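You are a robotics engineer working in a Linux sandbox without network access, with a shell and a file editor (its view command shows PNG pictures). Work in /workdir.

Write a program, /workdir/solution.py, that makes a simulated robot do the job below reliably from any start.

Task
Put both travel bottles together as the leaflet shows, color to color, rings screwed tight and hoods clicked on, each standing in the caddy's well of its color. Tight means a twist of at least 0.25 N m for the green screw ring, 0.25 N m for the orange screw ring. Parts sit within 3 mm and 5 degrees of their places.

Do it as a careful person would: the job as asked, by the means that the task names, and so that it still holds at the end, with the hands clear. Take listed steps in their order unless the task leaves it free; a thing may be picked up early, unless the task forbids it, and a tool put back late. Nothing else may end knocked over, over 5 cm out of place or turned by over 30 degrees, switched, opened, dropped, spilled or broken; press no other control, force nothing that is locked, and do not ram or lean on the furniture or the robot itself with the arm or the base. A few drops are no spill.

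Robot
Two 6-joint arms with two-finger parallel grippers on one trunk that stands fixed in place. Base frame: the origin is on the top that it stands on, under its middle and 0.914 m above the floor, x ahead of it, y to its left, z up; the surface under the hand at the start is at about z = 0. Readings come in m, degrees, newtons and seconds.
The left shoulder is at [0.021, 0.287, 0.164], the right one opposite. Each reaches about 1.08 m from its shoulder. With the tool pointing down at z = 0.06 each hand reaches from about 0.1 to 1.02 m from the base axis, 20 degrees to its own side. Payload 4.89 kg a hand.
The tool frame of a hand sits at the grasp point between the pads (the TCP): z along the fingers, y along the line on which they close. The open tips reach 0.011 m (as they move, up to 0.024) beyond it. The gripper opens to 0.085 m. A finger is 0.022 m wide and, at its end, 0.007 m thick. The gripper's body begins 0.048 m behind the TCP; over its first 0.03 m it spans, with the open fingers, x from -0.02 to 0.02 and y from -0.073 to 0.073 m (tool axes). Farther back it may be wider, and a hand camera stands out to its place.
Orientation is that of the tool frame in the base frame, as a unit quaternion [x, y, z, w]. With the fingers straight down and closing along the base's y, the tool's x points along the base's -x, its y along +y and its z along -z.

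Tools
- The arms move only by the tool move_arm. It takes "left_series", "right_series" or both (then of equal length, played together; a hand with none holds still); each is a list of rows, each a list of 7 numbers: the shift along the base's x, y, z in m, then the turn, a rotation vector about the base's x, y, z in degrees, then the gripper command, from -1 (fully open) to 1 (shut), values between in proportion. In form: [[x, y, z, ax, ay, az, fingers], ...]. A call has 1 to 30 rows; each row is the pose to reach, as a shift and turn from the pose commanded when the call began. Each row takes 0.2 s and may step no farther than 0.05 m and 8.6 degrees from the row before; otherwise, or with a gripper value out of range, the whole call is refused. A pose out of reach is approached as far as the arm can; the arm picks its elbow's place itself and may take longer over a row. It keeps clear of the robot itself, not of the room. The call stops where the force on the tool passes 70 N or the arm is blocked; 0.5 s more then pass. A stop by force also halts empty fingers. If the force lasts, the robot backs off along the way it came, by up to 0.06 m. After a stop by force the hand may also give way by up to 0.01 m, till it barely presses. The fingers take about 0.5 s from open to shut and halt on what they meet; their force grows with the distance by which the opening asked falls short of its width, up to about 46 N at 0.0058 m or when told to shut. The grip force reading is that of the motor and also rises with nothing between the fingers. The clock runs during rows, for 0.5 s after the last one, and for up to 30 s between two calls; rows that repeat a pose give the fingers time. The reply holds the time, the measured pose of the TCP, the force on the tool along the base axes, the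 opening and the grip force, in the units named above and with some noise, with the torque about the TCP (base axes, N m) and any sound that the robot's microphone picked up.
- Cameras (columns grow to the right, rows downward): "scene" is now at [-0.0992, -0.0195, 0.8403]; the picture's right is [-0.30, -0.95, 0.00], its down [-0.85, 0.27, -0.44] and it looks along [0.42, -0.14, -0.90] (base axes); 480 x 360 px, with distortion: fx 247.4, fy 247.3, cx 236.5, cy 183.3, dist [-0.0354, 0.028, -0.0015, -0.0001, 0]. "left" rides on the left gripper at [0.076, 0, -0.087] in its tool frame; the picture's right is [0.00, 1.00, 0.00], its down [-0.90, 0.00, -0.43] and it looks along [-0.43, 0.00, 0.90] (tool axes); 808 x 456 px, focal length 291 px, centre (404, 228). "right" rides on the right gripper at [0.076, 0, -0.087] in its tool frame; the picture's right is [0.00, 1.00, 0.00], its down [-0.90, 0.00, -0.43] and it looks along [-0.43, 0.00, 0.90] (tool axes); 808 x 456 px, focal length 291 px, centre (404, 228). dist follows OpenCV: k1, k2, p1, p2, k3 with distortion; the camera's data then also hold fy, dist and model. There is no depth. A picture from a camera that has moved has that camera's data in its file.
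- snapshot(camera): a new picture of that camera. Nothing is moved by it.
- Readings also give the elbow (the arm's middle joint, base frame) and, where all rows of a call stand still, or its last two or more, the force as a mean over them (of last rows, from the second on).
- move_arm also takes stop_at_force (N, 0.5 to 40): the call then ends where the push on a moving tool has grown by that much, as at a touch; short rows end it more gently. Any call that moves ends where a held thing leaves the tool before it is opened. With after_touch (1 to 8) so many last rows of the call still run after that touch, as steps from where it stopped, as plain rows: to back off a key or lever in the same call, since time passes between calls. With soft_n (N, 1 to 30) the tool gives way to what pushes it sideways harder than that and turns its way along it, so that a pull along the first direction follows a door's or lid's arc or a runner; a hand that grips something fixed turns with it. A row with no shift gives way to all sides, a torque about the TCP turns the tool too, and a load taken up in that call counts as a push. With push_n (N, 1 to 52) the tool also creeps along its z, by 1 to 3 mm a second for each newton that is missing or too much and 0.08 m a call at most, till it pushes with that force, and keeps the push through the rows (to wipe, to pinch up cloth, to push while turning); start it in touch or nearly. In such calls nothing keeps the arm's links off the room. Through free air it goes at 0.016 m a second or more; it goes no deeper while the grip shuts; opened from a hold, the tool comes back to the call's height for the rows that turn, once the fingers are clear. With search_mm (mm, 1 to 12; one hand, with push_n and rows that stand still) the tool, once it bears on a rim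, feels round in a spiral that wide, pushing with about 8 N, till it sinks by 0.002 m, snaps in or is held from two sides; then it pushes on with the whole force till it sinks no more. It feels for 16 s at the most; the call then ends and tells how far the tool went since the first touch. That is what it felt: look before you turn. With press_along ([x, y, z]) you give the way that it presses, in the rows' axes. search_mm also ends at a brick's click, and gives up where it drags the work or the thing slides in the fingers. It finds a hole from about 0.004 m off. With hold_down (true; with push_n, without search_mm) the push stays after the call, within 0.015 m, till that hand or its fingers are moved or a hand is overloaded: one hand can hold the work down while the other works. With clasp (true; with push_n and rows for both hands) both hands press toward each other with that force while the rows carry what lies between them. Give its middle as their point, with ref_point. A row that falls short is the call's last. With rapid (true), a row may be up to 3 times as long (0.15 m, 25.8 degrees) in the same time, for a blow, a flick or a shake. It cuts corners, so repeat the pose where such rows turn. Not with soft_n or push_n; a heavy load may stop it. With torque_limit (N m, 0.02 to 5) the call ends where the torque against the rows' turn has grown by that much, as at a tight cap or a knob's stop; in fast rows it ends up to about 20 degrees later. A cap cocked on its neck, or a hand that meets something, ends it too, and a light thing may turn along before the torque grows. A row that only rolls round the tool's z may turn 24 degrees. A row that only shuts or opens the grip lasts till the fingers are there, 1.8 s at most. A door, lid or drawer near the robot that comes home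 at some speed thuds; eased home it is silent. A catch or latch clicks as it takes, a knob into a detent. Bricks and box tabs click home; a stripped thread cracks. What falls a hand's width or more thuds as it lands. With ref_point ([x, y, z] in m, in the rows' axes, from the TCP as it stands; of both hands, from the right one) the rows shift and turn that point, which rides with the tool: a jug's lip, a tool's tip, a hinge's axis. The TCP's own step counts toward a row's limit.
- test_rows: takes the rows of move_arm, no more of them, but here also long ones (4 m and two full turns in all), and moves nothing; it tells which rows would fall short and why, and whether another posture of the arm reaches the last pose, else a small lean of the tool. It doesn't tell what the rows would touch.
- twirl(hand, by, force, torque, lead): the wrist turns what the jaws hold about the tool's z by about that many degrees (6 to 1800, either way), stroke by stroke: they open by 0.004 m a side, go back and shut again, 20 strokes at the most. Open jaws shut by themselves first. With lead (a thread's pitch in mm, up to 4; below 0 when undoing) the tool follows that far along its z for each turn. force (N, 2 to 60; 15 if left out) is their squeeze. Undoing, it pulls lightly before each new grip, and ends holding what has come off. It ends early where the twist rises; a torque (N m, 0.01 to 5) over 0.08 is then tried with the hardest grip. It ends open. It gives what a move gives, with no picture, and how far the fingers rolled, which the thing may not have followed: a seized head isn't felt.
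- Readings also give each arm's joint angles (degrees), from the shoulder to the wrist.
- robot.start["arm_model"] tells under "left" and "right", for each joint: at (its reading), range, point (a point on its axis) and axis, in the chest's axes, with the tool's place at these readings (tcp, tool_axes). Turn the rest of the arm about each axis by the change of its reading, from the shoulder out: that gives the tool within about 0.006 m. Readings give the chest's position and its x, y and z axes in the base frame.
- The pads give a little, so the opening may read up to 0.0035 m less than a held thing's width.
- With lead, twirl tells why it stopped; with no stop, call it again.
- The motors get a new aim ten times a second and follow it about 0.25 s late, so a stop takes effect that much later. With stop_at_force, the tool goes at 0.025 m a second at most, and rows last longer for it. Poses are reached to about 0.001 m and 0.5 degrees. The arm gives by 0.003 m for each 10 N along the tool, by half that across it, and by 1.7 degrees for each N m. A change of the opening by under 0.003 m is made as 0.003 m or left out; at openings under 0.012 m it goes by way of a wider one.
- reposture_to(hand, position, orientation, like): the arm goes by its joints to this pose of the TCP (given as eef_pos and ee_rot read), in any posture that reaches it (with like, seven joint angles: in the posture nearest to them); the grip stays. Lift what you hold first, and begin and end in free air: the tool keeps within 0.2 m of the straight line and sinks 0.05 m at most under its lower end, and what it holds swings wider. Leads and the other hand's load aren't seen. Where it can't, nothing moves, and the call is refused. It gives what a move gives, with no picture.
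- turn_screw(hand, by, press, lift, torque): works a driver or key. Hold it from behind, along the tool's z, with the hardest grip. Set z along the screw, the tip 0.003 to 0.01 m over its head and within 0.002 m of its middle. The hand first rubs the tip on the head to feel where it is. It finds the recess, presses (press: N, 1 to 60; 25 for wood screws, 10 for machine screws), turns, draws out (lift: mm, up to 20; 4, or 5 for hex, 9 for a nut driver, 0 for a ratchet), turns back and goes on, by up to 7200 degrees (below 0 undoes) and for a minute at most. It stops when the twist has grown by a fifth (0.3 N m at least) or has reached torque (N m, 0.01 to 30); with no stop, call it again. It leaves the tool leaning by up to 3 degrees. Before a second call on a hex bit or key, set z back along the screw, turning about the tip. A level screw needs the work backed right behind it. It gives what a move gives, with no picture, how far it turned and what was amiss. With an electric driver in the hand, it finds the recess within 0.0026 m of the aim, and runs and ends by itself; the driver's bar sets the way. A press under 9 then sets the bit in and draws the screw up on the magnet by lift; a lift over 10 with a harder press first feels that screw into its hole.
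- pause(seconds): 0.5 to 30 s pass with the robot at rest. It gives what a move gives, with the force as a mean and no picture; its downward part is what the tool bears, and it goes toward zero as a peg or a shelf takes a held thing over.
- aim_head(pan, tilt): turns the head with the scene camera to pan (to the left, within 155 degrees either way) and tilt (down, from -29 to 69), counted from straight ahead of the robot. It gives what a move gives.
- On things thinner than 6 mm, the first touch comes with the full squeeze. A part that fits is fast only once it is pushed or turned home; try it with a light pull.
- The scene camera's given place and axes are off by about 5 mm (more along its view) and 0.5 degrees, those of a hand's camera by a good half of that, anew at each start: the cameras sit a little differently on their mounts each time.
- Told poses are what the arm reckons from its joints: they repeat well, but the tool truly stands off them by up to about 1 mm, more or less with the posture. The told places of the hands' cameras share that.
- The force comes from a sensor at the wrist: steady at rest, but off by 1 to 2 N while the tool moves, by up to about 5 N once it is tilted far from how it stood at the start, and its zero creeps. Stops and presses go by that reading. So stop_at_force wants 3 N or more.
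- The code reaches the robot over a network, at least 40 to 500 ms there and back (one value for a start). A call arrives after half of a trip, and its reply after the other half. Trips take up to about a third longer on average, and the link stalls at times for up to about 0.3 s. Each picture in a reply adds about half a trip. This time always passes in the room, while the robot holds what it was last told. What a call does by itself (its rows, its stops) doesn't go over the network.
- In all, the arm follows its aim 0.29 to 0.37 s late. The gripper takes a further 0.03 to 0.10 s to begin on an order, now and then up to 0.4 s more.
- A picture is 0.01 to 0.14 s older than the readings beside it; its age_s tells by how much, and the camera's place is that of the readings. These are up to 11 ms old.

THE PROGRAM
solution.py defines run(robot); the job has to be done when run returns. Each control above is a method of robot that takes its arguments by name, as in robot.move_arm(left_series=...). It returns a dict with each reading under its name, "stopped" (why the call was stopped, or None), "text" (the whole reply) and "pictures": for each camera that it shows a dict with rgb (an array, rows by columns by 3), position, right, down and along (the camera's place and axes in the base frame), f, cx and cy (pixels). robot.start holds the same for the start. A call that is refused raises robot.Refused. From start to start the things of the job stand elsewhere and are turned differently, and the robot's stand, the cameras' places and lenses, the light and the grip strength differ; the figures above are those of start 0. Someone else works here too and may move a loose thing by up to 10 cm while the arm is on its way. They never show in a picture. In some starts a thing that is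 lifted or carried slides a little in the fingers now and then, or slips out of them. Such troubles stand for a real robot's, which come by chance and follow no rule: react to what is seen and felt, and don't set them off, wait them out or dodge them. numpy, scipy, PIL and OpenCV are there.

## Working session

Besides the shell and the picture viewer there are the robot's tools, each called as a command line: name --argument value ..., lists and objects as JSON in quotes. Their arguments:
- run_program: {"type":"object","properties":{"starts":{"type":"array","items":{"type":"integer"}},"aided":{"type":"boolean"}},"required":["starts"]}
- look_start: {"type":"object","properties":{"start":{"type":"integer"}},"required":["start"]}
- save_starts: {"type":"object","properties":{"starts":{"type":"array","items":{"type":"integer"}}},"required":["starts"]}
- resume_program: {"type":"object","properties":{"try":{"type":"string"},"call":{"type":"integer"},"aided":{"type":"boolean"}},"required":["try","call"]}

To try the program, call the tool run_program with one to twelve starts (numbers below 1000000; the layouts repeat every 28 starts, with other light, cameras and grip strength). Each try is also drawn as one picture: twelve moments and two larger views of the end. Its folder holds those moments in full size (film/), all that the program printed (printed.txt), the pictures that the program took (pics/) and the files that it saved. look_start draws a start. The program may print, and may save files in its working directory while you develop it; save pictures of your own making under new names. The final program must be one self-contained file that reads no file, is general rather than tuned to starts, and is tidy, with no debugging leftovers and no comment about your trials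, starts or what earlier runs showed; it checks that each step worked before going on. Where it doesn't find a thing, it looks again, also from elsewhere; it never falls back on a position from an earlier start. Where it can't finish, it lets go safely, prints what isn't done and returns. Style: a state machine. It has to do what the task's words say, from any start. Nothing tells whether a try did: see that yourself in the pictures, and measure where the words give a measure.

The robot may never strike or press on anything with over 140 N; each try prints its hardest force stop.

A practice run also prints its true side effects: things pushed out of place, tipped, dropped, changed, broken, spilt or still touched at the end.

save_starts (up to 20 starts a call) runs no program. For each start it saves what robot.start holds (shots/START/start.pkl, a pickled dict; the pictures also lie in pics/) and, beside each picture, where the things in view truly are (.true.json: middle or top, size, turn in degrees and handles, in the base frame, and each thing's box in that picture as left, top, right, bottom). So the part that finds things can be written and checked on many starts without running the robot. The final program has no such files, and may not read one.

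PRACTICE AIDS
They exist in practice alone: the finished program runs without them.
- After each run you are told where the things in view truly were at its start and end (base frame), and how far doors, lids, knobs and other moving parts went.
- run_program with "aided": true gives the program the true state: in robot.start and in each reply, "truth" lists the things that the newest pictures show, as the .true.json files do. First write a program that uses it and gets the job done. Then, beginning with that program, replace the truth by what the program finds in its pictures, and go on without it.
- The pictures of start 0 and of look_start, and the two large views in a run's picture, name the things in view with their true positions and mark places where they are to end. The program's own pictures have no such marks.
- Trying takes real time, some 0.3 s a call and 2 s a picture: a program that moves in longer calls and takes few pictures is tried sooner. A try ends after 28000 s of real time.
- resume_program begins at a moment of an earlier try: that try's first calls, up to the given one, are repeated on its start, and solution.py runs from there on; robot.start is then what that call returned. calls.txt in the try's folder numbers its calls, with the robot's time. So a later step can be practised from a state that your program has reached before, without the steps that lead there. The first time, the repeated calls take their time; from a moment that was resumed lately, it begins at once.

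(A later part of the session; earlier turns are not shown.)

```bash
cd /workdir; cat dev/src/00_head.py dev/src/10_arm.py dev/src/15_parts.py
```

```text
"""Assembles two travel bottles in their caddy: bottles, vents, teats, screw rings, hoods.

The hand cameras survey the counter, calibrate themselves on its texture and map what
stands on it. A state machine then takes each part through look, grasp, carry, seat and
check, and goes back to an earlier state whenever a check fails.
"""
import itertools
import re
from collections import Counter
from contextlib import suppress
from dataclasses import dataclass, field

import cv2
import numpy as np
from scipy import ndimage
from scipy.optimize import least_squares
from scipy.spatial.transform import Rotation

UP = np.array([0.0, 0.0, 1.0])
HANDS = ("left", "right")
OTHER = {"left": "right", "right": "left"}


class Trouble(Exception):
    """A step did not go as planned."""


# ---------------------------------------------------------------- poses (4 x 4 matrices)

def unit(v):
    return v / np.maximum(np.linalg.norm(v, axis=-1, keepdims=True), 1e-12)


def make_pose(position=(0, 0, 0), turn=(0, 0, 0)):
    pose = np.eye(4)
    pose[:3, :3] = Rotation.from_rotvec(turn).as_matrix()
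    pose[:3, 3] = position
    return pose


def shifted(pose, shift):
    pose = pose.copy()
    pose[..., :3, 3] += shift
    return pose


def transform(pose, points):
    return points @ pose[:3, :3].T + pose[:3, 3]


def spun(degrees):
    return make_pose(turn=np.radians(degrees) * UP)


def tool_pose(position, yaw, lean=0.0):
    """Fingers down, leaning toward the heading `yaw`; the camera is on the other side."""
    return shifted(spun(yaw) @ make_pose(turn=(0, np.radians(180 - lean), 0)), position)


def between(a, b, step=0.005):
    """Poses along the straight way from a to b."""
    shift = b[:3, 3] - a[:3, 3]
    turn = Rotation.from_matrix(b[:3, :3] @ a[:3, :3].T).as_rotvec()
    count = int(max(np.linalg.norm(shift) / step, np.linalg.norm(turn) / 0.03)) + 2
    shares = np.linspace(0, 1, count)[:, None]
    poses = shifted(np.tile(a, (count, 1, 1)), shares * shift)
    poses[:, :3, :3] = Rotation.from_rotvec(shares * turn).as_matrix() @ a[:3, :3]
    return poses


def degrees_between(a, b):
    return np.degrees(np.arccos(np.clip(a @ b, -1, 1)))


CELL = 0.006
GRID_ORIGIN = np.array([-0.15, -0.84, 0.0])
GRID_SIZE = (176, 281, 56)
CEILING = 0.28


# ---------------------------------------------------------------- the robot's shape

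MIRROR = {"right": np.array([1.0, 1.0, 1.0]), "left": np.array([1.0, -1.0, 1.0])}
SHOULDER = np.array([0.06, -0.42, 0.164])
UPPER_ARM, FOREARM, SIDE_STEP, WRIST, TOOL = 0.425, 0.392, 0.134, 0.1, 0.242
JOINT_MIN = np.array([-165.0, -90, 12, -60, 14, -171])
JOINT_MAX = np.array([165.0, 105, 161, 268, 166, 171])
OPEN = 0.085
CAMERA_MOUNT = make_pose((0.076, 0, -0.087), (0, -0.443, 0)) @ spun(90)


def finger_reach(opening):
    """How far the finger tips stand beyond the TCP."""
    return 0.023 - 0.012 * (opening / OPEN) ** 3


def arm_frames(hand, joints):
    """Joint centres and axes, and the tool's pose, for rows of six joint angles."""
    q = np.radians(np.atleast_2d(joints)).T[..., None]
    out = np.cos(q[0]) * [1, 0, 0] + np.sin(q[0]) * [0, 1, 0]
    side = np.cross(UP, out)
    bend, pitch = q[1] + q[2], q[1] + q[2] - q[3]
    elbow = SHOULDER + UPPER_ARM * (np.sin(q[1]) * out + np.cos(q[1]) * UP)
    wrist = elbow + FOREARM * (np.sin(bend) * out + np.cos(bend) * UP)
    ahead = np.cos(pitch) * out - np.sin(pitch) * UP
    z = np.cos(q[4]) * side - np.sin(q[4]) * (np.cos(pitch) * UP + np.sin(pitch) * out)
    x = -np.cos(q[5]) * ahead - np.sin(q[5]) * np.cross(z, ahead)
    tcp = wrist + SIDE_STEP * side + WRIST * ahead + TOOL * z
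    elbow, wrist, side, ahead, x, z, tcp = (
        v * MIRROR[hand] for v in (elbow, wrist, side, ahead, x, z, tcp))
    tool = np.tile(np.eye(4), (len(tcp), 1, 1))
    tool[:, :3] = np.stack([x, np.cross(z, x), z, tcp], axis=2)
    return elbow, wrist, side, ahead, tool


def forward(hand, joints):
    return arm_frames(hand, joints)[-1]


def inverse(hand, poses):
    """Elbow-up joint angles for tool poses; rows of NaN where they are out of reach."""
    poses = np.reshape(poses, (-1, 4, 4))
    x, z, tcp = (poses[:, :3, k] * MIRROR[hand] for k in (0, 2, 3))
    centre = tcp - TOOL * z - SHOULDER
    with np.errstate(invalid="ignore", divide="ignore"):
        pan = (np.arctan2(centre[:, 1], centre[:, 0])
               - np.arcsin(SIDE_STEP / np.hypot(centre[:, 0], centre[:, 1])))
        out = np.stack([np.cos(pan), np.sin(pan), 0 * pan], axis=1)
        swing = np.arccos(np.sum(z * np.cross(UP, out), axis=1))
        pitch = np.arctan2(-np.sum(z * out, axis=1), -z[:, 2])
        ahead = np.cos(pitch)[:, None] * out - np.sin(pitch)[:, None] * UP
        wrist = centre - WRIST * ahead
        far, high = np.sum(wrist * out, axis=1), wrist[:, 2]
        bend = np.arccos((far ** 2 + high ** 2 - UPPER_ARM ** 2 - FOREARM ** 2)
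                         / (2 * UPPER_ARM * FOREARM))
    lift = np.arctan2(far, high) - np.arctan2(FOREARM * np.sin(bend),
                                              UPPER_ARM + FOREARM * np.cos(bend))
    roll = np.arctan2(-np.sum(x * np.cross(z, ahead), axis=1), -np.sum(x * ahead, axis=1))
    joints = np.degrees(np.stack([pan, lift, bend, lift + bend - pitch, swing, roll], axis=1))
    middle = (JOINT_MIN + JOINT_MAX) / 2
    joints = (joints - middle + 180) % 360 - 180 + middle
    joints[~np.all((joints > JOINT_MIN) & (joints < JOINT_MAX), axis=1)] = np.nan
    return joints


def hand_balls(opening):
    """Balls (x, y, z, radius) in the tool frame that fill the gripper and its camera."""
    pad, tip = opening / 2, finger_reach(opening)
    finger = [(x, pad + 0.004, tip - back, 0.005) for x in (-0.006, 0.006)
              for back in (0.005, 0.014, 0.023)]
    finger += [(0, pad + 0.005, tip - 0.036, 0.011), (0, pad + 0.015, tip - 0.052, 0.013),
               (0, 0.7 * pad + 0.028, -0.056, 0.016), (0, 0.35 * pad + 0.044, -0.08, 0.016)]
    balls = [(x, sign * y, z, r) for sign in (1, -1) for x, y, z, r in finger]
    balls += [(0, 0, -0.095, 0.038), (0, 0, -0.13, 0.04), (0, 0, -0.162, 0.04),
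              (0.05, 0, -0.105, 0.02), (0.08, 0, -0.1, 0.023)]
    return np.array(balls)


# Links from the foot to the flange: radius and number of balls.
LINKS = {"foot": (0.062, 4), "shoulder": (0.06, 5), "upper": (0.05, 10), "elbow": (0.055, 3),
         "fore": (0.039, 11), "wrist1": (0.04, 4), "wrist2": (0.04, 4), "wrist3": (0.04, 3)}
BALL_LINK = np.array([name for name, (_, count) in LINKS.items() for _ in range(count)]
                     + ["hand"] * len(hand_balls(OPEN)))


def arm_balls(hand, joints, opening):
    """Centres (postures x balls x 3) and radii of the balls that fill an arm."""
    elbow, wrist, side, ahead, tool = arm_frames(hand, joints)
    shoulder = SHOULDER * MIRROR[hand] + 0 * side
    cross, z = wrist + SIDE_STEP * side, tool[:, :3, 2]
    flange = cross + WRIST * ahead
    ends = [(shoulder - 0.15 * UP, shoulder + 0.02 * UP),
            (shoulder + 0.038 * side, shoulder + 0.158 * side),
            (shoulder + 0.138 * side, elbow + 0.138 * side),
            (elbow + 0.027 * side, elbow + 0.147 * side),
            (elbow + 0.007 * side, wrist + 0.007 * side),
            (wrist - 0.013 * side, wrist + 0.127 * side),
            (cross - 0.01 * ahead, cross + 0.11 * ahead),
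            (flange - 0.02 * z, flange + 0.06 * z)]
    gripper = hand_balls(opening)
    centres = [np.linspace(a, b, count, axis=1) for (a, b), (_, count) in zip(ends, LINKS.values())]
    centres.append(carried(tool, gripper[:, :3]))
    radii = [radius for radius, count in LINKS.values() for _ in range(count)]
    return np.concatenate(centres, axis=1), np.concatenate([radii, gripper[:, 3]])


def carried(poses, points):
    """Points of the tool frame in the base frame, for each of the tool's poses."""
    return points @ poses[:, :3, :3].transpose(0, 2, 1) + poses[:, None, :3, 3]


def ball_gaps(centres, radii, others, other_radii):
    """For each ball, the gap to the nearest of the others."""
    squares = ((centres ** 2).sum(-1)[..., None] + (others ** 2).sum(-1)[..., None, :]
               - 2 * centres @ np.swapaxes(others, -1, -2))
    return (np.sqrt(np.maximum(squares, 0)) - other_radii).min(-1) - radii


# The trunk between the arms: its foot, the plate on that, the mast and the head.
TRUNK = np.concatenate([np.linspace(a, b, count) for a, b, count in (
    ((0, 0, 0, 0.05), (0, 0, 0.05, 0.05), 4),
    ((-0.09, 0, 0.095, 0.03), (0.062, 0, 0.095, 0.03), 8),
    ((-0.01, 0, 0.1, 0.028), (-0.155, 0, 0.68, 0.028), 24),
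    ((-0.155, 0, 0.72, 0.05), (-0.13, 0, 0.86, 0.08), 3))])


def links(*names):
    return np.isin(BALL_LINK, names)


# The distances that the arms keep from the robot itself.
TRUNK_MARGIN = np.where(links("elbow"), 0.022, 0.015)
OTHER_ARM_MARGIN = np.where(links("foot", "shoulder"), 0.036, 0.06)
OWN_ARM_MARGINS = ((links("hand"), links("foot", "shoulder", "upper", "fore"), 0.033),
                   (links("wrist1", "wrist2", "wrist3"), links("foot", "shoulder", "upper"), 0.04))


def robot_gap(hand, joints, other_arm):
    """Room to spare between an arm and the rest of the robot, for each posture."""
    centres, radii = arm_balls(hand, joints, OPEN)
    gaps = np.minimum(ball_gaps(centres, radii, TRUNK[:, :3], TRUNK[:, 3]) - TRUNK_MARGIN,
                      ball_gaps(centres, radii, other_arm[:, :3], other_arm[:, 3] + OTHER_ARM_MARGIN))
    own = [ball_gaps(centres[:, a], radii[a], centres[:, b], radii[b]) - margin for a, b, margin in OWN_ARM_MARGINS]
    return np.hstack([gaps[:, ~links("foot")], *own]).min(1)


def standing_arm(hand, joints):
    """The balls (x, y, z, radius) of an arm in one posture."""
    centres, radii = arm_balls(hand, joints, OPEN)
    return np.column_stack([centres[0], radii])


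# ---------------------------------------------------------------- moving

class Body:
    """The robot's controls in terms of poses, with its latest readings."""

    def __init__(self, robot):
        self.robot = robot
        self.reading = robot.start
        self.aim = {hand: self.pose(hand) for hand in HANDS}
        self.asked = {hand: OPEN for hand in HANDS}
        self.clicks = 0

    def pose(self, hand):
        turn = Rotation.from_quat(self.reading[hand + "_ee_rot"]).as_rotvec()
        return make_pose(self.reading[hand + "_eef_pos"], turn)

    def joints(self, hand):
        return np.delete(self.reading[hand + "_joint angles"], 2).astype(float)

    def width(self, hand):
        return self.reading[hand + "_grip_width"]

    def gripping(self, hand):
        return self.reading[hand + "_gripper_force"] > 0.8

    def force(self, hand):
        return np.array(self.reading[hand + "_ft_force"])

    def balls(self, hand):
        return standing_arm(hand, self.joints(hand))

    def snapshot(self, hand):
        return self.robot.snapshot(camera=hand)["pictures"][hand]

    def send(self, hand, rows, **options):
        """Plays rows of shift and turn; tells whether they ran to their end."""
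        fingers = float(np.clip(1 - 2 * self.asked[hand] / OPEN, -1, 1))
        series = [[*map(float, row), fingers] for row in rows]
        try:
            self.reading = self.robot.move_arm(**{hand + "_series": series}, **options)
        except self.robot.Refused as refusal:
            raise Trouble(f"the {hand} arm refused a move: {refusal}") from refusal
        self.clicks += bool(re.search(r"heard.*(snap|click)", self.reading["text"]))
        aim = shifted(self.aim[hand], rows[-1][:3])
        aim[:3, :3] = Rotation.from_rotvec(rows[-1][3:], degrees=True).as_matrix() @ aim[:3, :3]
        now = self.pose(hand)
        error = now[:3, 3] - aim[:3, 3]
        twist = Rotation.from_matrix(now[:3, :3] @ aim[:3, :3].T).magnitude()
        if "out of reach" in self.reading["text"]:
            self.aim[hand] = now
            raise Trouble(f"the {hand} arm fell short of a pose")
        arrived = not self.reading["stopped"]
        if arrived and np.linalg.norm(error) < 0.0025 and twist < 0.02:
            self.aim[hand] = shifted(aim, 0.25 * error)
        else:
            self.aim[hand] = now
        return arrived

    def follow(self, hand, poses, step=0.045, **options):
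        """Leads the tool through closely spaced poses; tells whether it came to their end."""
        poses = np.concatenate([self.aim[hand][None], poses])
        while len(poses) > 1:
            start = self.aim[hand]
            turns = Rotation.from_matrix(poses[:, :3, :3] @ start[:3, :3].T).as_rotvec(degrees=True)
            rows = np.hstack([poses[:, :3, 3] - start[:3, 3], turns])
            steps = np.diff(rows[1:], axis=0, prepend=np.zeros((1, 6)))
            effort = np.maximum(np.linalg.norm(steps[:, :3], axis=1) / step,
                                np.linalg.norm(steps[:, 3:], axis=1) / 8.0).cumsum()
            fits = (effort < 29) & (np.linalg.norm(turns[1:], axis=1) < 165)
            end = len(fits) if fits.all() else int(np.argmin(fits))
            marks = np.linspace(0, effort[end - 1], int(effort[end - 1]) + 2)[1:]
            way = np.vstack([np.zeros(6), rows[1:end + 1]])
            series = np.stack([np.interp(marks, [0, *effort[:end]], column) for column in way.T], axis=1)
            if not self.send(hand, series, **options):
                return False
            poses = poses[end:]
        return True

    def slide(self, hand, goal, **options):
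        """Moves the tool straight to a pose."""
        return self.follow(hand, between(self.aim[hand], goal)[1:], **options)

    def grip(self, hand, opening):
        self.asked[hand] = opening
        self.send(hand, np.zeros((2, 6)))
        return self.width(hand)


# ---------------------------------------------------------------- the parts

@dataclass(eq=False)
class Shape:
    """A solid of revolution. Profiles list (radius, height) in mm from its foot up."""
    name: str
    pieces: list            # profiles of the convex pieces that show the part's colour
    bore: list = None       # the two ends of the passage through it
    radius: float = 0.0
    height: float = 0.0
    seat: float = 0.0       # height of its foot over the counter once it is put in its place
    rests: tuple = (0,)     # tilts of the axis at which it can lie on the counter
    balls: list = None      # radius and height of balls that fill it
    glass: "Shape" = None   # the transparent body under the colour

    @property
    def body(self):
        return (self.glass or self).pieces


WELL = Shape("well", [[(40, 4.5), (41, 36)]], bore=[(28.5, 6), (28.8, 36)], radius=0.045, height=0.038)
GLASS = Shape("glass", [[(27.5, 0), (27.5, 79), (20.5, 90)], [(20.5, 90), (20.5, 105)]], height=0.105)
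BOTTLE = Shape("bottle", [[(27.5, 41.7), (27.5, 71.7)]], radius=0.0275, height=0.105, seat=0.006,
               rests=(0, 90), balls=[(32, 17), (30, 50), (30, 83)], glass=GLASS)
VENT = Shape("vent", [[(3.2, 0.5), (3.7, 52)], [(13.8, 50), (20.5, 59), (20.5, 59.7)], [(6, 60), (5.4, 72.3)]],
             radius=0.0205, height=0.073, seat=0.053, rests=(0, 79, 143),
             balls=[(7, 5), (7, 18), (7, 32), (21, 60)])
TEAT = Shape("teat", [[(20.5, 1.2), (20.5, 2.2)], [(16.5, 2.5), (15.2, 14), (12.6, 19), (6.3, 26)],
                      [(5.7, 26), (6, 35.7), (3.9, 40)]],
             radius=0.0205, height=0.040, seat=0.113, rests=(0, 113), balls=[(21, 6), (12, 28)])
RING = Shape("ring", [[(28.2, 0), (28.2, 5.6)], [(25.5, 5), (24.4, 19)]], bore=[(22.2, 0.7), (16.1, 19)],
             radius=0.0285, height=0.019, seat=0.104, rests=(0, 104, 180), balls=[(30, 9)])
HOOD = Shape("hood", [[(29.2, 0), (29, 28), (27.2, 38.6), (25, 44), (20.4, 52.4), (17, 55.8)]],
             radius=0.0295, height=0.056, seat=0.104, rests=(0, 90, 180), balls=[(32, 13), (29, 30)])
LEAFLET = (BOTTLE, VENT, TEAT, RING, HOOD)
COLOURS = ("green", "orange")


def circles(profile):
    """Points round each circle of a profile, in m."""
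    angles = np.linspace(0, 2 * np.pi, 48, endpoint=False)
    radius, height = np.array(profile, float).T[..., None] / 1000
    return np.stack([radius * np.cos(angles), radius * np.sin(angles), height + 0 * angles], axis=-1)


@dataclass(eq=False)
class Thing:
    shape: Shape
    colour: str
    pose: np.ndarray = None     # of its foot, with z along its axis; None until it is seen

    def __str__(self):
        return f"{self.colour} {self.shape.name}"

    @property
    def centre(self):
        return transform(self.pose, UP * self.shape.height / 2)

    @property
    def tilt(self):
        return degrees_between(self.pose[:3, 2], UP)

    def distance(self, points):
        """Distance of points from the cylinder that encloses the thing."""
        offset = points - self.centre
        along = offset @ self.pose[:3, 2]
        across = np.sqrt(np.maximum((offset ** 2).sum(-1) - along ** 2, 0)) - self.shape.radius
        along = np.abs(along) - self.shape.height / 2
        return np.hypot(np.maximum(along, 0), np.maximum(across, 0)) + np.minimum(np.maximum(along, across), 0)


def resting(shape, place, tilt=0, heading=0):
    """The pose of a part that lies on the counter with its centre over a place."""
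    pose = spun(heading) @ make_pose(turn=(0, np.radians(tilt), 0))
    lowest = transform(pose, circles(sum(shape.body, [])))[..., 2].min()
    middle = transform(pose, UP * shape.height / 2)
    return shifted(pose, [place[0] - middle[0], place[1] - middle[1], -lowest if tilt else 0])


def upright(place, height):
    return make_pose((place[0], place[1], height))
```

```bash
cd /workdir; cat dev/src/50_job.py
```

```text
# ---------------------------------------------------------------- the job

# Survey views of the right hand: the camera's place, its heading and how far it looks ahead.
NEAR_VIEWS = (((0.46, -0.46, 0.50), 0, -15), ((0.60, -0.15, 0.48), 0, -5), ((0.29, 0.02, 0.47), 20, -10),
              ((0.33, -0.22, 0.45), 90, 0), ((0.18, -0.15, 0.45), 0, 30), ((0.36, -0.30, 0.45), -70, 5))
FAR_VIEWS = (((0.48, -0.66, 0.49), 0, -15), ((0.30, -0.64, 0.46), 70, 20),
             ((0.74, -0.36, 0.46), 145, 25), ((0.75, -0.07, 0.46), 175, 15))
TOUCH = 6.0             # N
TIGHT = 0.40            # N m, well over the 0.25 that is asked for
THREAD = 540            # degrees by which a ring turns until it is tight
SCREWED_DOWN = 0.098    # height of a tight ring's foot
PATIENCE = 10           # setbacks in a row
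MOST_STATES = 400


def view_posture(hand, place, heading, ahead):
    pose = tool_pose((0, 0, 0), heading * MIRROR[hand][1], ahead + np.degrees(np.arcsin(CAMERA_MOUNT[0, 2])))
    return inverse(hand, shifted(pose, place * MIRROR[hand] - (pose @ CAMERA_MOUNT)[:3, 3]))[0]


class Job:
    """The state machine. Each state is a method that returns the next state."""

    def __init__(self, robot):
        self.body = Body(robot)
        self.scene = Scene(self.body)
        self.planner = GraspPlanner(self.body, self.scene)
        self.surveyed = False
        self.inspected = False
        self.fastened = set()
        self.turned = Counter()     # degrees by which each ring has been screwed on
        self.stack = None           # the stack that is being worked on
        self.transfer = None        # the part that is being moved, and how
        self.hand = HANDS[0]        # the working hand,
        self.dock = None            # where it is headed,
        self.way_back = None        # and where it is in free air again
        self.setbacks = 0           # since the last step that worked

    def run(self, state):
        try:
            for _ in range(MOST_STATES):
                try:
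                    state = state()
                except Trouble as trouble:
                    print(f"Setback: {trouble}.")
                    self.setbacks += 1
                    state = self.recover
                if state is None or self.setbacks > PATIENCE:
                    break
        finally:
            self.finish()

    def progress(self):
        self.setbacks, self.dock = 0, None
        self.planner.shunned.clear()
        return self.choose

    # ------------------------------------------------------------ small moves

    def go(self, hand, posture):
        if not self.planner.travel(hand, posture):
            raise Trouble(f"there is no clear way for the {hand} arm")

    def take_turn(self, hand, park=PARK):
        """Gives a hand the room by parking the other."""
        if not self.planner.travel(OTHER[hand], park):
            self.go(hand, PARK)
            self.go(OTHER[hand], park)
        self.hand = hand

    def view(self, hand, views):
        """Pictures from high above; after a setback they are taken from other places."""
        self.take_turn(hand)
        if hand != self.scene.holder:
            self.body.asked[hand] = OPEN
        pictures = []
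        for place, heading, ahead in views:
            x, y, turn = min(self.setbacks, 3) * self.planner.random.uniform(-1, 1, 3) * [0.02, 0.02, 10]
            if self.planner.travel(hand, view_posture(hand, np.add(place, (x, y, 0)), heading + turn, ahead)):
                pictures.append(self.scene.picture(hand))
        if not pictures:
            raise Trouble(f"the {hand} hand cannot get a view of the counter")
        return pictures

    def creep(self, goal, step=0.005):
        """Moves the working hand slowly; tells whether it met nothing."""
        return self.body.slide(self.hand, goal, step=step, stop_at_force=TOUCH)

    def back_out(self):
        if self.way_back is not None and not self.body.slide(self.hand, self.way_back, step=0.015):
            raise Trouble(f"the {self.hand} hand was stopped on its way out: {self.body.reading['stopped']}")
        self.way_back = None

    def let_go(self):
        grip = self.transfer.grip
        self.scene.release()
        self.body.grip(self.hand, min(grip.width + 0.016, grip.wide))
        self.back_out()

    def check_place(self, thing):
        """Looks where a loose thing lies; tells how far that is from where it was thought to be."""
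        before = thing.centre
        if not self.scene.refit(thing, [self.scene.picture(self.hand)]):
            thing.pose = None
            raise Trouble(f"the {thing} is not where it was")
        return np.linalg.norm(thing.centre - before)

    def check_hold(self, picture):
        """Makes sure that the part is still between the fingers, and measures whether it has slid."""
        scene, thing, tool = self.scene, self.scene.held, self.body.pose(self.hand)
        if not self.body.gripping(self.hand):
            raise Trouble(f"the {thing} has slipped out")
        x, y, z = tool[:3, :3].T
        freedom = motions([0.003 * x, 0.001 * y, 0.003 * z], [0.06 * y, 0.005 * x])
        motion, score = scene.match([thing], [picture], freedom, pivot=tool[:3, 3] + 0.01 * z)
        if (score or 0) > SEEN and np.linalg.norm((motion @ thing.pose - thing.pose)[:3, 3]) > 0.0025:
            thing.pose = motion @ thing.pose
            scene.in_hand = np.linalg.inv(tool) @ thing.pose

    def check_stack(self, picture):
        """Measures where the stack's axis is."""
        if self.scene.align(self.stack, [picture], with_top=True) <= SEEN:
            self.stack[0].pose = None
            raise Trouble(f"the {self.stack[0]} is not where it was")
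        return self.stack[0].centre

    # ------------------------------------------------------------ states: looking

    def survey(self):
        """Calibrates the cameras, finds the things and maps the counter."""
        body, scene = self.body, self.scene
        pictures = [scene.picture(hand) for hand in HANDS]
        for hand in HANDS:
            body.slide(hand, shifted(body.pose(hand), UP * (0.38 - body.pose(hand)[2, 3])))
        for hand in HANDS:
            if self.planner.travel(hand, parked(body.joints(hand)[0])):
                pictures.append(scene.picture(hand))
        for hand in sorted(HANDS, key=lambda hand: -body.joints(hand)[0]):
            self.go(hand, PARK)
        for hand in HANDS:
            pictures += self.view(hand, NEAR_VIEWS)
        scene.calibrate(pictures)
        for hand in reversed(HANDS):
            pictures += self.view(hand, FAR_VIEWS)
        scene.locate(pictures, thorough=True)
        scene.chart(pictures)
        self.surveyed = True
        return self.progress()

    def search(self):
        """Looks over the counter again: with one hand, and with both if that leaves doubts."""
        scene, stuck = self.scene, self.setbacks > 1 and not self.scene.held
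        pictures = self.view(OTHER.get(scene.holder, self.hand), NEAR_VIEWS + FAR_VIEWS)
        scene.locate(pictures, thorough=False)
        if scene.missing() or stuck:
            pictures += self.view(OTHER[self.hand], NEAR_VIEWS + FAR_VIEWS)
            scene.locate(pictures, thorough=True)
        if scene.missing():
            raise Trouble("I cannot find the " + " or the ".join(map(str, scene.missing())))
        if stuck:
            scene.chart(pictures)
        return self.choose

    def choose(self):
        """Settles the leaflet's next step."""
        scene, planner = self.scene, self.planner
        if scene.missing():
            return self.search
        if scene.held:
            return self.carry
        for self.stack in scene.stacks.values():
            top = self.stack[-1]
            if top.shape in (RING, HOOD) and top not in self.fastened:
                return self.screw if top.shape is RING else self.press
        done = min(len(stack) for stack in scene.stacks.values()) - 1
        if done == len(LEAFLET):
            return self.inspect
        shape = LEAFLET[done]
        for self.stack in scene.stacks.values():
            parts = [part for part in scene.loose() if part.shape is shape and due(part, self.stack)]
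            self.transfer = planner.best_transfer(parts, GRIPS[shape], upright(self.stack[0].centre, shape.seat), self.stack)
            if self.transfer:
                return self.approach
        for part in (part for part in scene.loose() if part.shape is shape):
            self.transfer = planner.best_detour(part)
            if self.transfer:
                return self.approach
        planner.shunned.clear()
        raise Trouble(f"I find no clear grasp for a {shape.name}")

    # ------------------------------------------------------------ states: moving a part

    def approach(self):
        """Brings the open hand over the part, and looks whether that is still there."""
        transfer, thing = self.transfer, self.transfer.thing
        self.take_turn(transfer.hand, transfer.park)
        self.body.asked[self.hand], self.dock = transfer.grip.wide, transfer.pick
        self.go(self.hand, self.dock.hover)
        relative = np.linalg.inv(thing.pose) @ self.dock.pose
        if self.check_place(thing) > 0.005:
            return self.choose
        self.dock.pose = thing.pose @ relative
        return self.grasp

    def grasp(self):
        """Goes down round the part, centres on it, grips it and lifts it."""
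        body, scene, hand, dock = self.body, self.scene, self.hand, self.dock
        thing, grip = self.transfer.thing, self.transfer.grip
        self.way_back = shifted(dock.pose, dock.way_out)
        body.slide(hand, self.way_back)
        if not self.creep(dock.pose):
            raise Trouble(f"the hand met something on its way to the {thing}")
        relative = np.linalg.inv(thing.pose) @ dock.pose
        self.check_place(thing)
        self.creep(thing.pose @ relative)
        width = body.grip(hand, grip.squeeze)
        if abs(width - grip.width) > 0.004 or not body.gripping(hand):
            raise Trouble(f"the fingers did not get a good grip on the {thing}")
        scene.take(thing, hand)
        self.dock, body.clicks = None, 0
        self.back_out()
        self.check_hold(scene.picture(hand))
        return self.carry

    def carry(self):
        """Takes the part over its stack or, failing that, over a free spot of the counter."""
        body, scene, planner, transfer = self.body, self.scene, self.planner, self.transfer
        hand, thing = scene.holder, scene.held
        self.take_turn(hand, transfer.park)
        options = [(self.set_down, target, ()) for target in planner.free_places(thing)]
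        if transfer.tries and due(thing, self.stack):
            options.insert(0, (self.seat, upright(self.stack[0].centre, thing.shape.seat), self.stack))
        for state, target, stack in options:
            docks = planner.put_docks(hand, thing, transfer.grip, scene.in_hand, target, body.balls(OTHER[hand]), stack)
            docks.sort(key=lambda dock: dock.cost + np.abs(dock.hover - body.joints(hand)).sum() / 300)
            for dock in docks[:4]:
                if planner.travel(hand, dock.hover):
                    self.dock = dock
                    return state
        planner.shunned.clear()
        raise Trouble(f"there is no clear way to carry the {thing}")

    def seat(self):
        """Lines the part up over the stack, lowers it into its place and lets go."""
        body, scene, hand, thing = self.body, self.scene, self.hand, self.scene.held
        picture = scene.picture(hand)
        self.check_hold(picture)
        target = upright(self.check_stack(picture), thing.shape.seat)
        target[:3, :3] = Rotation.align_vectors([UP], [thing.pose[:3, 2]])[0].as_matrix() @ thing.pose[:3, :3]
        goal = target @ np.linalg.inv(scene.in_hand)
        self.way_back = shifted(goal, HOVER * UP)
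        body.slide(hand, self.way_back)
        if self.creep(shifted(goal, 0.006 * UP)):
            self.creep(goal, step=0.002)
        short = body.pose(hand)[2, 3] - goal[2, 3]
        if short > 0.0035:
            self.transfer.tries -= 1
            raise Trouble(f"the {thing} stopped {1000 * short:.0f} mm short of its place")
        self.let_go()
        return self.verify

    def verify(self):
        """Looks whether the part sits in its place."""
        thing, picture = self.transfer.thing, self.scene.picture(self.hand)
        thing.pose = upright(self.stack[0].centre, thing.shape.seat)
        self.scene.align(self.stack, [picture], with_top=True)
        if not self.scene.sits(thing, self.stack[-1], [picture]):
            thing.pose = None
            raise Trouble(f"the {thing} does not sit in its place")
        self.stack.append(thing)
        return self.progress()

    def set_down(self):
        """Lowers the part until it touches, and lets go."""
        body, scene, hand = self.body, self.scene, self.hand
        outline = transform(body.pose(hand) @ scene.in_hand, circles(sum(scene.held.shape.body, [])))
        self.way_back = body.aim[hand]
        self.creep(shifted(self.way_back, -outline[..., 2].min() * UP), step=0.003)
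        self.let_go()
        self.dock = None
        self.setbacks += 1
        return self.choose

    # ------------------------------------------------------------ states: fastening

    def screw(self):
        """Turns the ring down stroke by stroke until it is tight."""
        body, scene, ring = self.body, self.scene, self.stack[-1]
        hand, park, self.dock, sweep = self.planner.best_strokes(ring, self.stack)
        self.take_turn(hand, park)
        body.asked[hand] = LOOSE_ON_RING
        self.go(hand, self.dock.hover)
        grasp = self.dock.pose.copy()
        grasp[:2, 3] = self.check_stack(scene.picture(hand))[:2]
        self.way_back = shifted(grasp, HOVER * UP)
        body.slide(hand, self.way_back)
        for _ in range(int(2 * THREAD / sweep) + 1):
            start = shifted(grasp, -0.005 * np.clip(self.turned[ring] / THREAD, 0, 1) * UP)
            if not self.creep(start):
                raise Trouble(f"the hand met something on its way to the {ring}")
            if abs(body.grip(hand, 0.04) - GRIPS[RING].width) > 0.005:
                raise Trouble(f"the fingers did not get a good grip on the {ring}")
            angle, tight = self.stroke(ring, sweep)
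            if tight and self.turned[ring] < 0.7 * THREAD and self.setbacks < 3:
                self.stroke(ring, -angle)
                raise Trouble(f"the {ring} jammed before it was down")
            body.grip(hand, LOOSE_ON_RING)
            if tight:
                break
            level = shifted(start, UP * (body.aim[hand][2, 3] - start[2, 3]))
            body.follow(hand, [level @ spun(part) for part in np.linspace(angle, 0, 40)])
        else:
            raise Trouble(f"the {ring} does not tighten")
        self.back_out()
        ring.pose = upright(ring.centre, SCREWED_DOWN)
        self.check_stack(scene.picture(hand))
        self.fastened.add(ring)
        return self.progress()

    def stroke(self, ring, sweep):
        """One clockwise turn of the wrist: how far it went, and whether the twist stopped it.

        The hand presses down meanwhile, so that the bottle does not turn along.
        """
        body, hand = self.body, self.hand
        first = body.joints(hand)[5]
        rows = [(0, 0, 0, 0, 0, -angle) for angle in np.r_[0, 0, np.linspace(0, sweep, int(abs(sweep) / 6.7) + 2)]]
        push = 32 if self.turned[ring] < 1.3 * THREAD else 50
        body.send(hand, rows, push_n=push, torque_limit=TIGHT if sweep > 0 else 2 * TIGHT)
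        angle, reason = np.sign(sweep) * abs(body.joints(hand)[5] - first), body.reading["stopped"]
        self.turned[ring] += angle
        self.way_back = shifted(body.pose(hand), HOVER * UP)
        self.ease()
        if reason and "torque" not in reason:
            raise Trouble(f"the turn was stopped: {reason}")
        return angle, bool(reason)

    def ease(self):
        """Takes the push off the working hand."""
        for _ in range(3):
            push = self.body.force(self.hand)[2]
            if push < 4:
                break
            self.body.send(self.hand, [(0, 0, 0.00042 * push, 0, 0, 0)] * 2)

    def press(self):
        """Presses the hood home with the shut fingers, harder and harder until it clicks."""
        body, scene, hood = self.body, self.scene, self.stack[-1]
        hand, park, self.dock = self.planner.best_press(hood, self.stack)
        self.take_turn(hand, park)
        self.go(hand, self.dock.hover)
        goal = self.dock.pose.copy()
        goal[:2, 3] = self.check_stack(scene.picture(hand))[:2]
        body.grip(hand, 0.0)
        self.way_back = shifted(goal, self.dock.way_out)
        body.slide(hand, shifted(goal, 0.02 * UP))
        touched = not self.creep(shifted(goal, -0.005 * UP), step=0.003)
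        for force in (15, 28, 40, 52):
            if touched and not body.clicks:
                body.send(hand, np.zeros((10, 6)), push_n=force)
                self.ease()
        self.back_out()
        body.grip(hand, OPEN)
        if not body.clicks:
            if self.setbacks or not touched:
                self.stack.pop()
            raise Trouble(f"the {hood} does not click")
        self.check_stack(scene.picture(hand))
        self.fastened.add(hood)
        return self.progress()

    # ------------------------------------------------------------ states: endings

    def recover(self):
        """Gets the working hand clear, and looks round again unless it still holds its part."""
        body, scene, hand = self.body, self.scene, self.hand
        if self.dock:
            self.planner.shunned.append((hand, self.dock.hover))
        if scene.held and not body.gripping(scene.holder):
            scene.release().pose = None
        with suppress(Trouble):
            if hand != scene.holder and body.gripping(hand):
                body.grip(hand, min(body.width(hand) + 0.016, OPEN))
            self.back_out()
        self.dock = self.way_back = None
        if not self.surveyed:
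            return self.survey
        return self.choose if scene.held else self.search

    def inspect(self):
        """Takes a last look at both bottles."""
        pictures = self.view(self.hand, NEAR_VIEWS)
        for colour, stack in self.scene.stacks.items():
            if self.scene.align(stack, pictures, with_top=True) < FOUND:
                raise Trouble(f"I cannot see the {colour} bottle in its well")
        self.inspected = True

    def finish(self):
        """Sets down whatever is still held, parks the hands and tells how far the job got."""
        self.recover()
        if self.scene.held:
            self.hand, self.transfer.tries = self.scene.holder, 0
            with suppress(Trouble):
                self.carry()
            with suppress(Trouble):
                self.set_down()
        for hand in (self.hand, OTHER[self.hand]):
            with suppress(Trouble):
                self.go(hand, PARK)
        if self.inspected:
            print("Both bottles are put together and stand in their wells.")
            return
        for colour, (_, *parts) in self.scene.stacks.items():
            steps = [f"fasten the {part.shape.name}" for part in parts[LEAFLET.index(RING):] if part not in self.fastened]
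            steps += [f"put in the {shape.name}" for shape in LEAFLET[len(parts):]]
            print(f"Not done for the {colour} bottle: {', '.join(steps) or 'the last check'}.")


def run(robot):
    job = Job(robot)
    job.run(job.survey)
```

```bash
cd /workdir; cat dev/src/20_picture.py dev/src/25_map.py dev/src/32_carve.py
```

```text
# ---------------------------------------------------------------- pictures

COUNTER_COLOUR = np.array([140.0, 116.0, 90.0])


@dataclass
class Camera:
    """What the survey has taught about a hand camera."""
    mount: np.ndarray = field(default_factory=make_pose)
    gain: np.ndarray = field(default_factory=lambda: np.ones(3))


def draw(canvas, polygon, value):
    cv2.fillConvexPoly(canvas, np.round(np.clip(polygon, -4000, 4000) * 16).astype(np.int32), value, shift=4)


def hull(pixels):
    """Indices of the corners of the convex hull, clockwise in the picture."""
    return cv2.convexHull(pixels.astype(np.float32), returnPoints=False).ravel()


class Picture:
    """A hand camera's picture, with the robot's own outline in it."""

    def __init__(self, hand, shot, body, camera):
        self.hand, self.camera = hand, camera
        self.rgb = np.asarray(shot["rgb"])
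        self.size = self.rgb.shape[1::-1]
        self.lens = np.array([[shot["f"], 0, shot["cx"] - 0.5],
                              [0, shot["f"], shot["cy"] - 0.5], [0, 0, 1]])
        self.told = make_pose(shot["position"])
        axes = np.column_stack([shot["right"], shot["down"], shot["along"]])
        self.told[:3, :3] = Rotation.from_matrix(axes).as_matrix()
        self.tool = body.pose(hand)
        self.opening = body.width(hand)
        self.robot = np.vstack([TRUNK, body.balls(OTHER[hand]), body.balls(hand)[:np.argmax(links("wrist1"))]])

    @property
    def pose(self):
        return self.told @ self.camera.mount

    def develop(self):
        """Works out how strongly each colour shows (-100 to 100) and how far off the robot is (cm)."""
        gain = self.camera.gain.astype(np.float32)
        smooth = cv2.GaussianBlur(np.minimum(self.rgb * gain, 255 * gain.min()), (0, 0), 0.7)
        light = smooth.max(2)
        red, green, blue = (smooth / (np.minimum(light, 125)[..., None] + 10)).transpose(2, 0, 1)
        tint = np.maximum(np.abs(red - blue), 1.3 * np.abs(2 * green - red - blue))
        tones = {"green": (np.minimum(green - red, green - blue) - 0.06) / 0.15,
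                 "orange": np.minimum((red - green - 0.25) / 0.15, (red - blue - 0.5) / 0.27),
                 "blue": np.minimum((blue - red - 0.15) / 0.25, (blue - green) / 0.1),
                 "grey": np.minimum((0.31 - tint) / 0.16, (light - 38) / 16)}
        self.tones = {name: np.int16(100 * np.clip(tone, -1, 1)) for name, tone in tones.items()}
        self.robot_depth = np.full(self.rgb.shape[:2], 255, np.uint8)
        pixels, depths = self.project(self.robot[:, :3])
        rim = circles([(1000, 0)])[0, ::3]
        for k in np.argsort(-depths):
            if depths[k] > 1.5 * self.robot[k, 3]:
                facing = Rotation.align_vectors([self.robot[k, :3] - self.pose[:3, 3]], [UP])[0]
                edge = self.robot[k, :3] + facing.apply(rim) * (self.robot[k, 3] + 0.004)
                draw(self.robot_depth, self.project(edge)[0], 100 * depths[k])
        pad, tip = self.opening / 2, finger_reach(self.opening)
        blocks = [(0.012, [(y, z) for y in (pad - 0.0015, pad + 0.009) for z in (tip - 0.001, tip - 0.04)]),
                  (0.016, [(pad - 0.002, tip - 0.036), (pad + 0.02, tip - 0.034), (0.7 * pad + 0.048, -0.05),
                           (0.01, -0.062), (0.07, -0.07)]),
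                  (0.018, [(0.0, -0.054), (0.03, -0.052), (0.0, -0.07), (0.03, -0.07)])]
        for (half, corners), side in itertools.product(blocks, (1, -1)):
            points = np.array([(x, side * y, z) for y, z in corners for x in (-half, half)])
            pixels = self.project(transform(self.tool, points))[0]
            draw(self.robot_depth, pixels[hull(pixels)], 0)
        return self

    def project(self, points):
        """Pixels and depths of points."""
        pose = self.pose
        seen = (points - pose[:3, 3]) @ pose[:3, :3] @ self.lens.T
        return seen[..., :2] / np.maximum(seen[..., 2:], 1e-4), seen[..., 2]

    def cast(self, pixels, height=0.0):
        """Where the rays through pixels meet a level plane."""
        pose = self.pose
        rays = ((pixels - self.lens[:2, 2]) / self.lens[0, 0]) @ pose[:3, :2].T + pose[:3, 2]
        return pose[:3, 3] + rays * (height - pose[2, 3]) / np.minimum(rays[..., 2:], -1e-3)

    def sample(self, image, pixels):
        """The image's values at pixels; zero outside it."""
        flat = np.clip(pixels, -9, 9999).astype(np.float32).reshape(-1, pixels.shape[-2], 2)
        values = cv2.remap(image, flat, None, cv2.INTER_LINEAR)
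        return values.reshape(pixels.shape[:-1] + image.shape[2:]).astype(float)

    def plane(self, height, cell):
        """The homography from the cells of a level grid to pixels."""
        to_camera = np.linalg.inv(self.pose)[:3]
        grid = np.array([[0, cell, GRID_ORIGIN[0]], [cell, 0, GRID_ORIGIN[1]], [0, 0, height], [0, 0, 1]])
        return self.lens @ to_camera @ grid

    def depths(self, height, cell):
        """How far in front of the camera the cells of a level grid lie."""
        rows, columns = (np.arange(round(n * CELL / cell), dtype=np.float32) for n in GRID_SIZE[:2])
        per_column, per_row, first = self.plane(height, cell)[2].astype(np.float32)
        return np.add.outer(per_row * rows, per_column * columns) + first

    def flatten(self, image, height, cell):
        """The image as it falls on a level grid; rows run along x, columns along y."""
        depths = self.depths(height, cell)
        flat = cv2.warpPerspective(image, self.plane(height, cell), depths.shape[::-1],
                                   flags=cv2.INTER_LINEAR | cv2.WARP_INVERSE_MAP)
        flat[depths < 0.02] = 0
        return flat


# ---------------------------------------------------------------- calibration and the map

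GRAIN = 0.002


def grain(picture):
    """The counter's fine texture as seen from above, evened out in contrast."""
    grey = cv2.cvtColor(picture.rgb, cv2.COLOR_RGB2GRAY).astype(np.float32)
    flat = np.log(picture.flatten(grey, 0.0, GRAIN) + 20)
    detail = cv2.GaussianBlur(flat, (0, 0), 0.8) - cv2.GaussianBlur(flat, (0, 0), 2.5)
    detail /= np.sqrt(cv2.GaussianBlur(detail ** 2, (0, 0), 3) + 0.008 ** 2)
    inside = np.zeros(grey.shape, np.float32)
    inside[4:-4, 4:-4] = 1
    return np.tanh(detail) * picture.flatten(inside, 0.0, GRAIN)


def likeness(a, b, spread):
    """Local correlation of two textures."""
    def mean(image):
        return cv2.GaussianBlur(image, (0, 0), spread)
    return mean(a * b) / np.sqrt((mean(a * a) + 0.03) * (mean(b * b) + 0.03))


def apart(pictures):
    """Index pairs of pictures that were taken from different places."""
    return [(i, j) for i, j in itertools.combinations(range(len(pictures)), 2)
            if np.linalg.norm(pictures[i].told[:3, 3] - pictures[j].told[:3, 3]) > 0.08]


# Edges of an open finger's pad that the camera sees against the background (tool frame).
PAD_EDGES = np.array([((0.011, 0.0440, 0.0080), (0.011, 0.0475, 0.0080)),
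                      ((0.007, 0.0414, 0.0080), (-0.006, 0.0414, 0.0080)),
                      ((-0.0097, 0.0422, 0.003), (-0.0097, 0.0422, -0.013))])


def pad_marks(pictures):
    """For each pad edge: its middle, and a pixel and the normal of the line that it is seen on."""
    grey = np.mean([picture.rgb for picture in pictures], axis=(0, 3)).astype(np.float32)
    picture, steps, marks = pictures[-1], np.arange(-10, 10, 0.1), []
    for side in ([1, 1, 1], [1, -1, 1]):
        inner = picture.project(transform(picture.tool, np.array([0.002, 0.045, -0.005]) * side))[0]
        for ends in PAD_EDGES * side:
            points = transform(picture.tool, np.linspace(*ends, 7))
            pixels = picture.project(points)[0]
            normal = unit(pixels[-1] - pixels[0])[::-1] * [-1, 1]
            normal *= np.sign(normal @ (pixels[0] - inner))
            across = picture.sample(grey, pixels[:, None] + steps[:, None] * normal).mean(0)
            step = steps[ndimage.gaussian_filter1d(across, 8, order=1).argmax()]
            marks.append((picture, points[3], pixels[3] + step * normal, normal))
    return marks


def common_spots(pictures, levels):
    """For pairs of pictures, the pixels at which both show the same bits of the counter."""
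    textures = [(128 + 120 * grain(picture)).astype(np.uint8) for picture in pictures]
    spots = np.mgrid[10:textures[0].shape[1] - 10:22, 10:textures[0].shape[0] - 10:22]
    spots = spots.reshape(2, -1).T.astype(np.float32)
    lively = [cv2.blur(cv2.absdiff(t, 128), (21, 21))[tuple(spots.astype(int).T[::-1])] > 50
              for t in textures]
    matches = []
    for i, j in apart(pictures):
        here = spots[lively[i] & lively[j]]
        if len(here) < 10:
            continue
        there, found, error = cv2.calcOpticalFlowPyrLK(
            textures[i], textures[j], here, None, winSize=(21, 21), maxLevel=levels)
        good = (found[:, 0] > 0) & (error[:, 0] < 36) & (np.abs(there - here).max(1) < 8)
        if good.sum() >= 5:
            matches.append([(pictures[k], cv2.perspectiveTransform(
                cells[good][None].astype(float), pictures[k].plane(0.0, GRAIN))[0])
                for k, cells in ((i, here), (j, there))])
    if sum(len(match[0][1]) for match in matches) < 200:
        raise Trouble("the counter shows too little texture to line the pictures up")
    return matches


def mismatch(matches):
    """By how many mm the pictures disagree on where their common spots lie."""
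    return 1000 * np.concatenate([(a.cast(here) - b.cast(there))[:, :2].ravel()
                                  for (a, here), (b, there) in matches])


def calibrate(pictures, cameras):
    """Corrects the cameras' mounts by the counter's texture and by the open fingers' pads."""
    def misfit(values):
        for hand, v in zip(HANDS, values.reshape(2, 6)):
            cameras[hand].mount = make_pose(v[:3] / 1000, v[3:] / 500)
        pads = [(picture.project(point)[0] - pixel) @ normal for picture, point, pixel, normal in marks]
        return np.concatenate([mismatch(matches), np.repeat(pads, 400), 0.1 * values])

    marks = []
    for levels in (1, 0):
        matches = common_spots(pictures, levels)
        misfit(least_squares(misfit, np.zeros(12), loss="soft_l1").x)
        marks = [mark for hand in HANDS for mark in pad_marks([p for p in pictures if p.hand == hand])]


def line_up(pictures):
    """Turns each picture a little, so that all agree on the counter's texture."""
    def misfit(values):
        for picture, pose, turn in zip(pictures, told, values.reshape(-1, 3)):
            picture.told = pose @ make_pose(turn=turn / 500)
        return np.concatenate([mismatch(matches), 3 * values])

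    told, matches = [picture.told for picture in pictures], common_spots(pictures, 1)
    misfit(least_squares(misfit, np.zeros(3 * len(pictures)), loss="soft_l1", max_nfev=6).x)


def bare_counter(pictures):
    """For each picture, the cells in which it sees the same texture as two others do."""
    textures = [grain(picture) for picture in pictures]
    votes = np.zeros((len(pictures), *textures[0].shape), np.uint8)
    for i, j in apart(pictures):
        alike = likeness(textures[i], textures[j], 3.0) > 0.62
        votes[[i, j]] += alike
    disc = cv2.getStructuringElement(cv2.MORPH_ELLIPSE, (7, 7))
    return [cv2.morphologyEx((vote >= 2).astype(np.uint8), cv2.MORPH_OPEN, disc) for vote in votes]


def balance(pictures, counter, cameras):
    """Sets each camera's gain by the colour in which it sees the counter."""
    for hand in HANDS:
        seen = [picture.flatten(picture.rgb, 0.0, GRAIN)[bare > 0]
                for picture, bare in zip(pictures, counter) if picture.hand == hand]
        cameras[hand].gain = COUNTER_COLOUR / np.median(np.vstack(seen), axis=0)


def lines_of_sight(picture, bare, things):
    """For each pixel, the depth up to which the way is seen to be free."""
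    sight = 9.0 * cv2.warpPerspective(bare, picture.plane(0.0, GRAIN), picture.size).astype(np.float32)
    pixels = np.dstack(np.meshgrid(*map(np.arange, picture.size)))
    sight[picture.cast(pixels)[..., 0] < GRID_ORIGIN[0]] = 0
    for thing in things:
        view = Silhouette(picture, thing, thing.pose, things)
        if view.usable and view.overlap() > 0.65:
            wider = 1000 * thing.shape.radius + 7
            _, pixels = view.polygon(thing.pose, [(wider, -3), (wider, 1000 * thing.shape.height + 3)])
            patch = np.zeros_like(sight)
            draw(patch, pixels, view.depth + thing.shape.radius)
            sight = np.maximum(sight, patch)
    sight[picture.robot_depth == 0] = 0
    return sight


class Carving:
    """Which cells up to CEILING the pictures look through, to the counter or to a known thing."""

    def __init__(self):
        self.free, self.well_free, self.in_view = np.zeros((3, *GRID_SIZE), np.int16)
        self.counter = np.zeros(GRID_SIZE[:2], np.uint8)

    def add(self, pictures, bare_cells, things):
        seen = np.argwhere(np.max(bare_cells, axis=0))[::7, ::-1] * GRAIN / CELL
        draw(self.counter, seen[hull(seen)], 1)
        for picture, bare in zip(pictures, bare_cells):
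            sight = lines_of_sight(picture, bare, things)
            for layer in range(int(CEILING / CELL)):
                height = layer * CELL
                depths = np.abs(picture.depths(height, CELL))
                through = np.uint8(picture.flatten(sight, height, CELL) > depths)
                self.free[..., layer] += through
                self.well_free[..., layer] += cv2.erode(through, None) if height > 0.08 else through
                self.in_view[..., layer] += picture.flatten(picture.robot_depth, height, CELL) > 250

    def solid(self, things):
        """The cells that something other than the robot and the things may fill."""
        cells = np.argwhere((self.well_free == 0) & (self.in_view >= 2))
        points = GRID_ORIGIN + CELL * cells
        explained = points[:, 0] < 0.12
        for hand in HANDS:
            explained |= np.linalg.norm((points - SHOULDER * MIRROR[hand])[:, :2], axis=1) < 0.09
        for thing in things:
            explained |= thing.distance(points) < 0.008
        doubtful = np.zeros(GRID_SIZE, bool)
        doubtful[tuple(cells[~explained].T)] = True
        solid = ndimage.binary_opening(doubtful & (self.free == 0), np.ones((2, 2, 2)))

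        # Whatever is there stands on the counter and overhangs its foot only so far.
        feet = solid[..., 1] & solid[..., 4] & ndimage.binary_erosion(self.counter, iterations=5)
        overhang = 0.015 + 0.35 * CELL * np.arange(GRID_SIZE[2])
        solid &= ndimage.distance_transform_edt(~feet, CELL)[..., None] < overhang
        lumps = ndimage.label(solid)[0]
        solid &= np.isin(lumps, lumps[..., :5])
        # The edge of a thin sheet slips between the cells, so the lumps grow where there is doubt.
        return ndimage.binary_dilation(solid, np.ones((3, 3, 3)), 3, doubtful)
```

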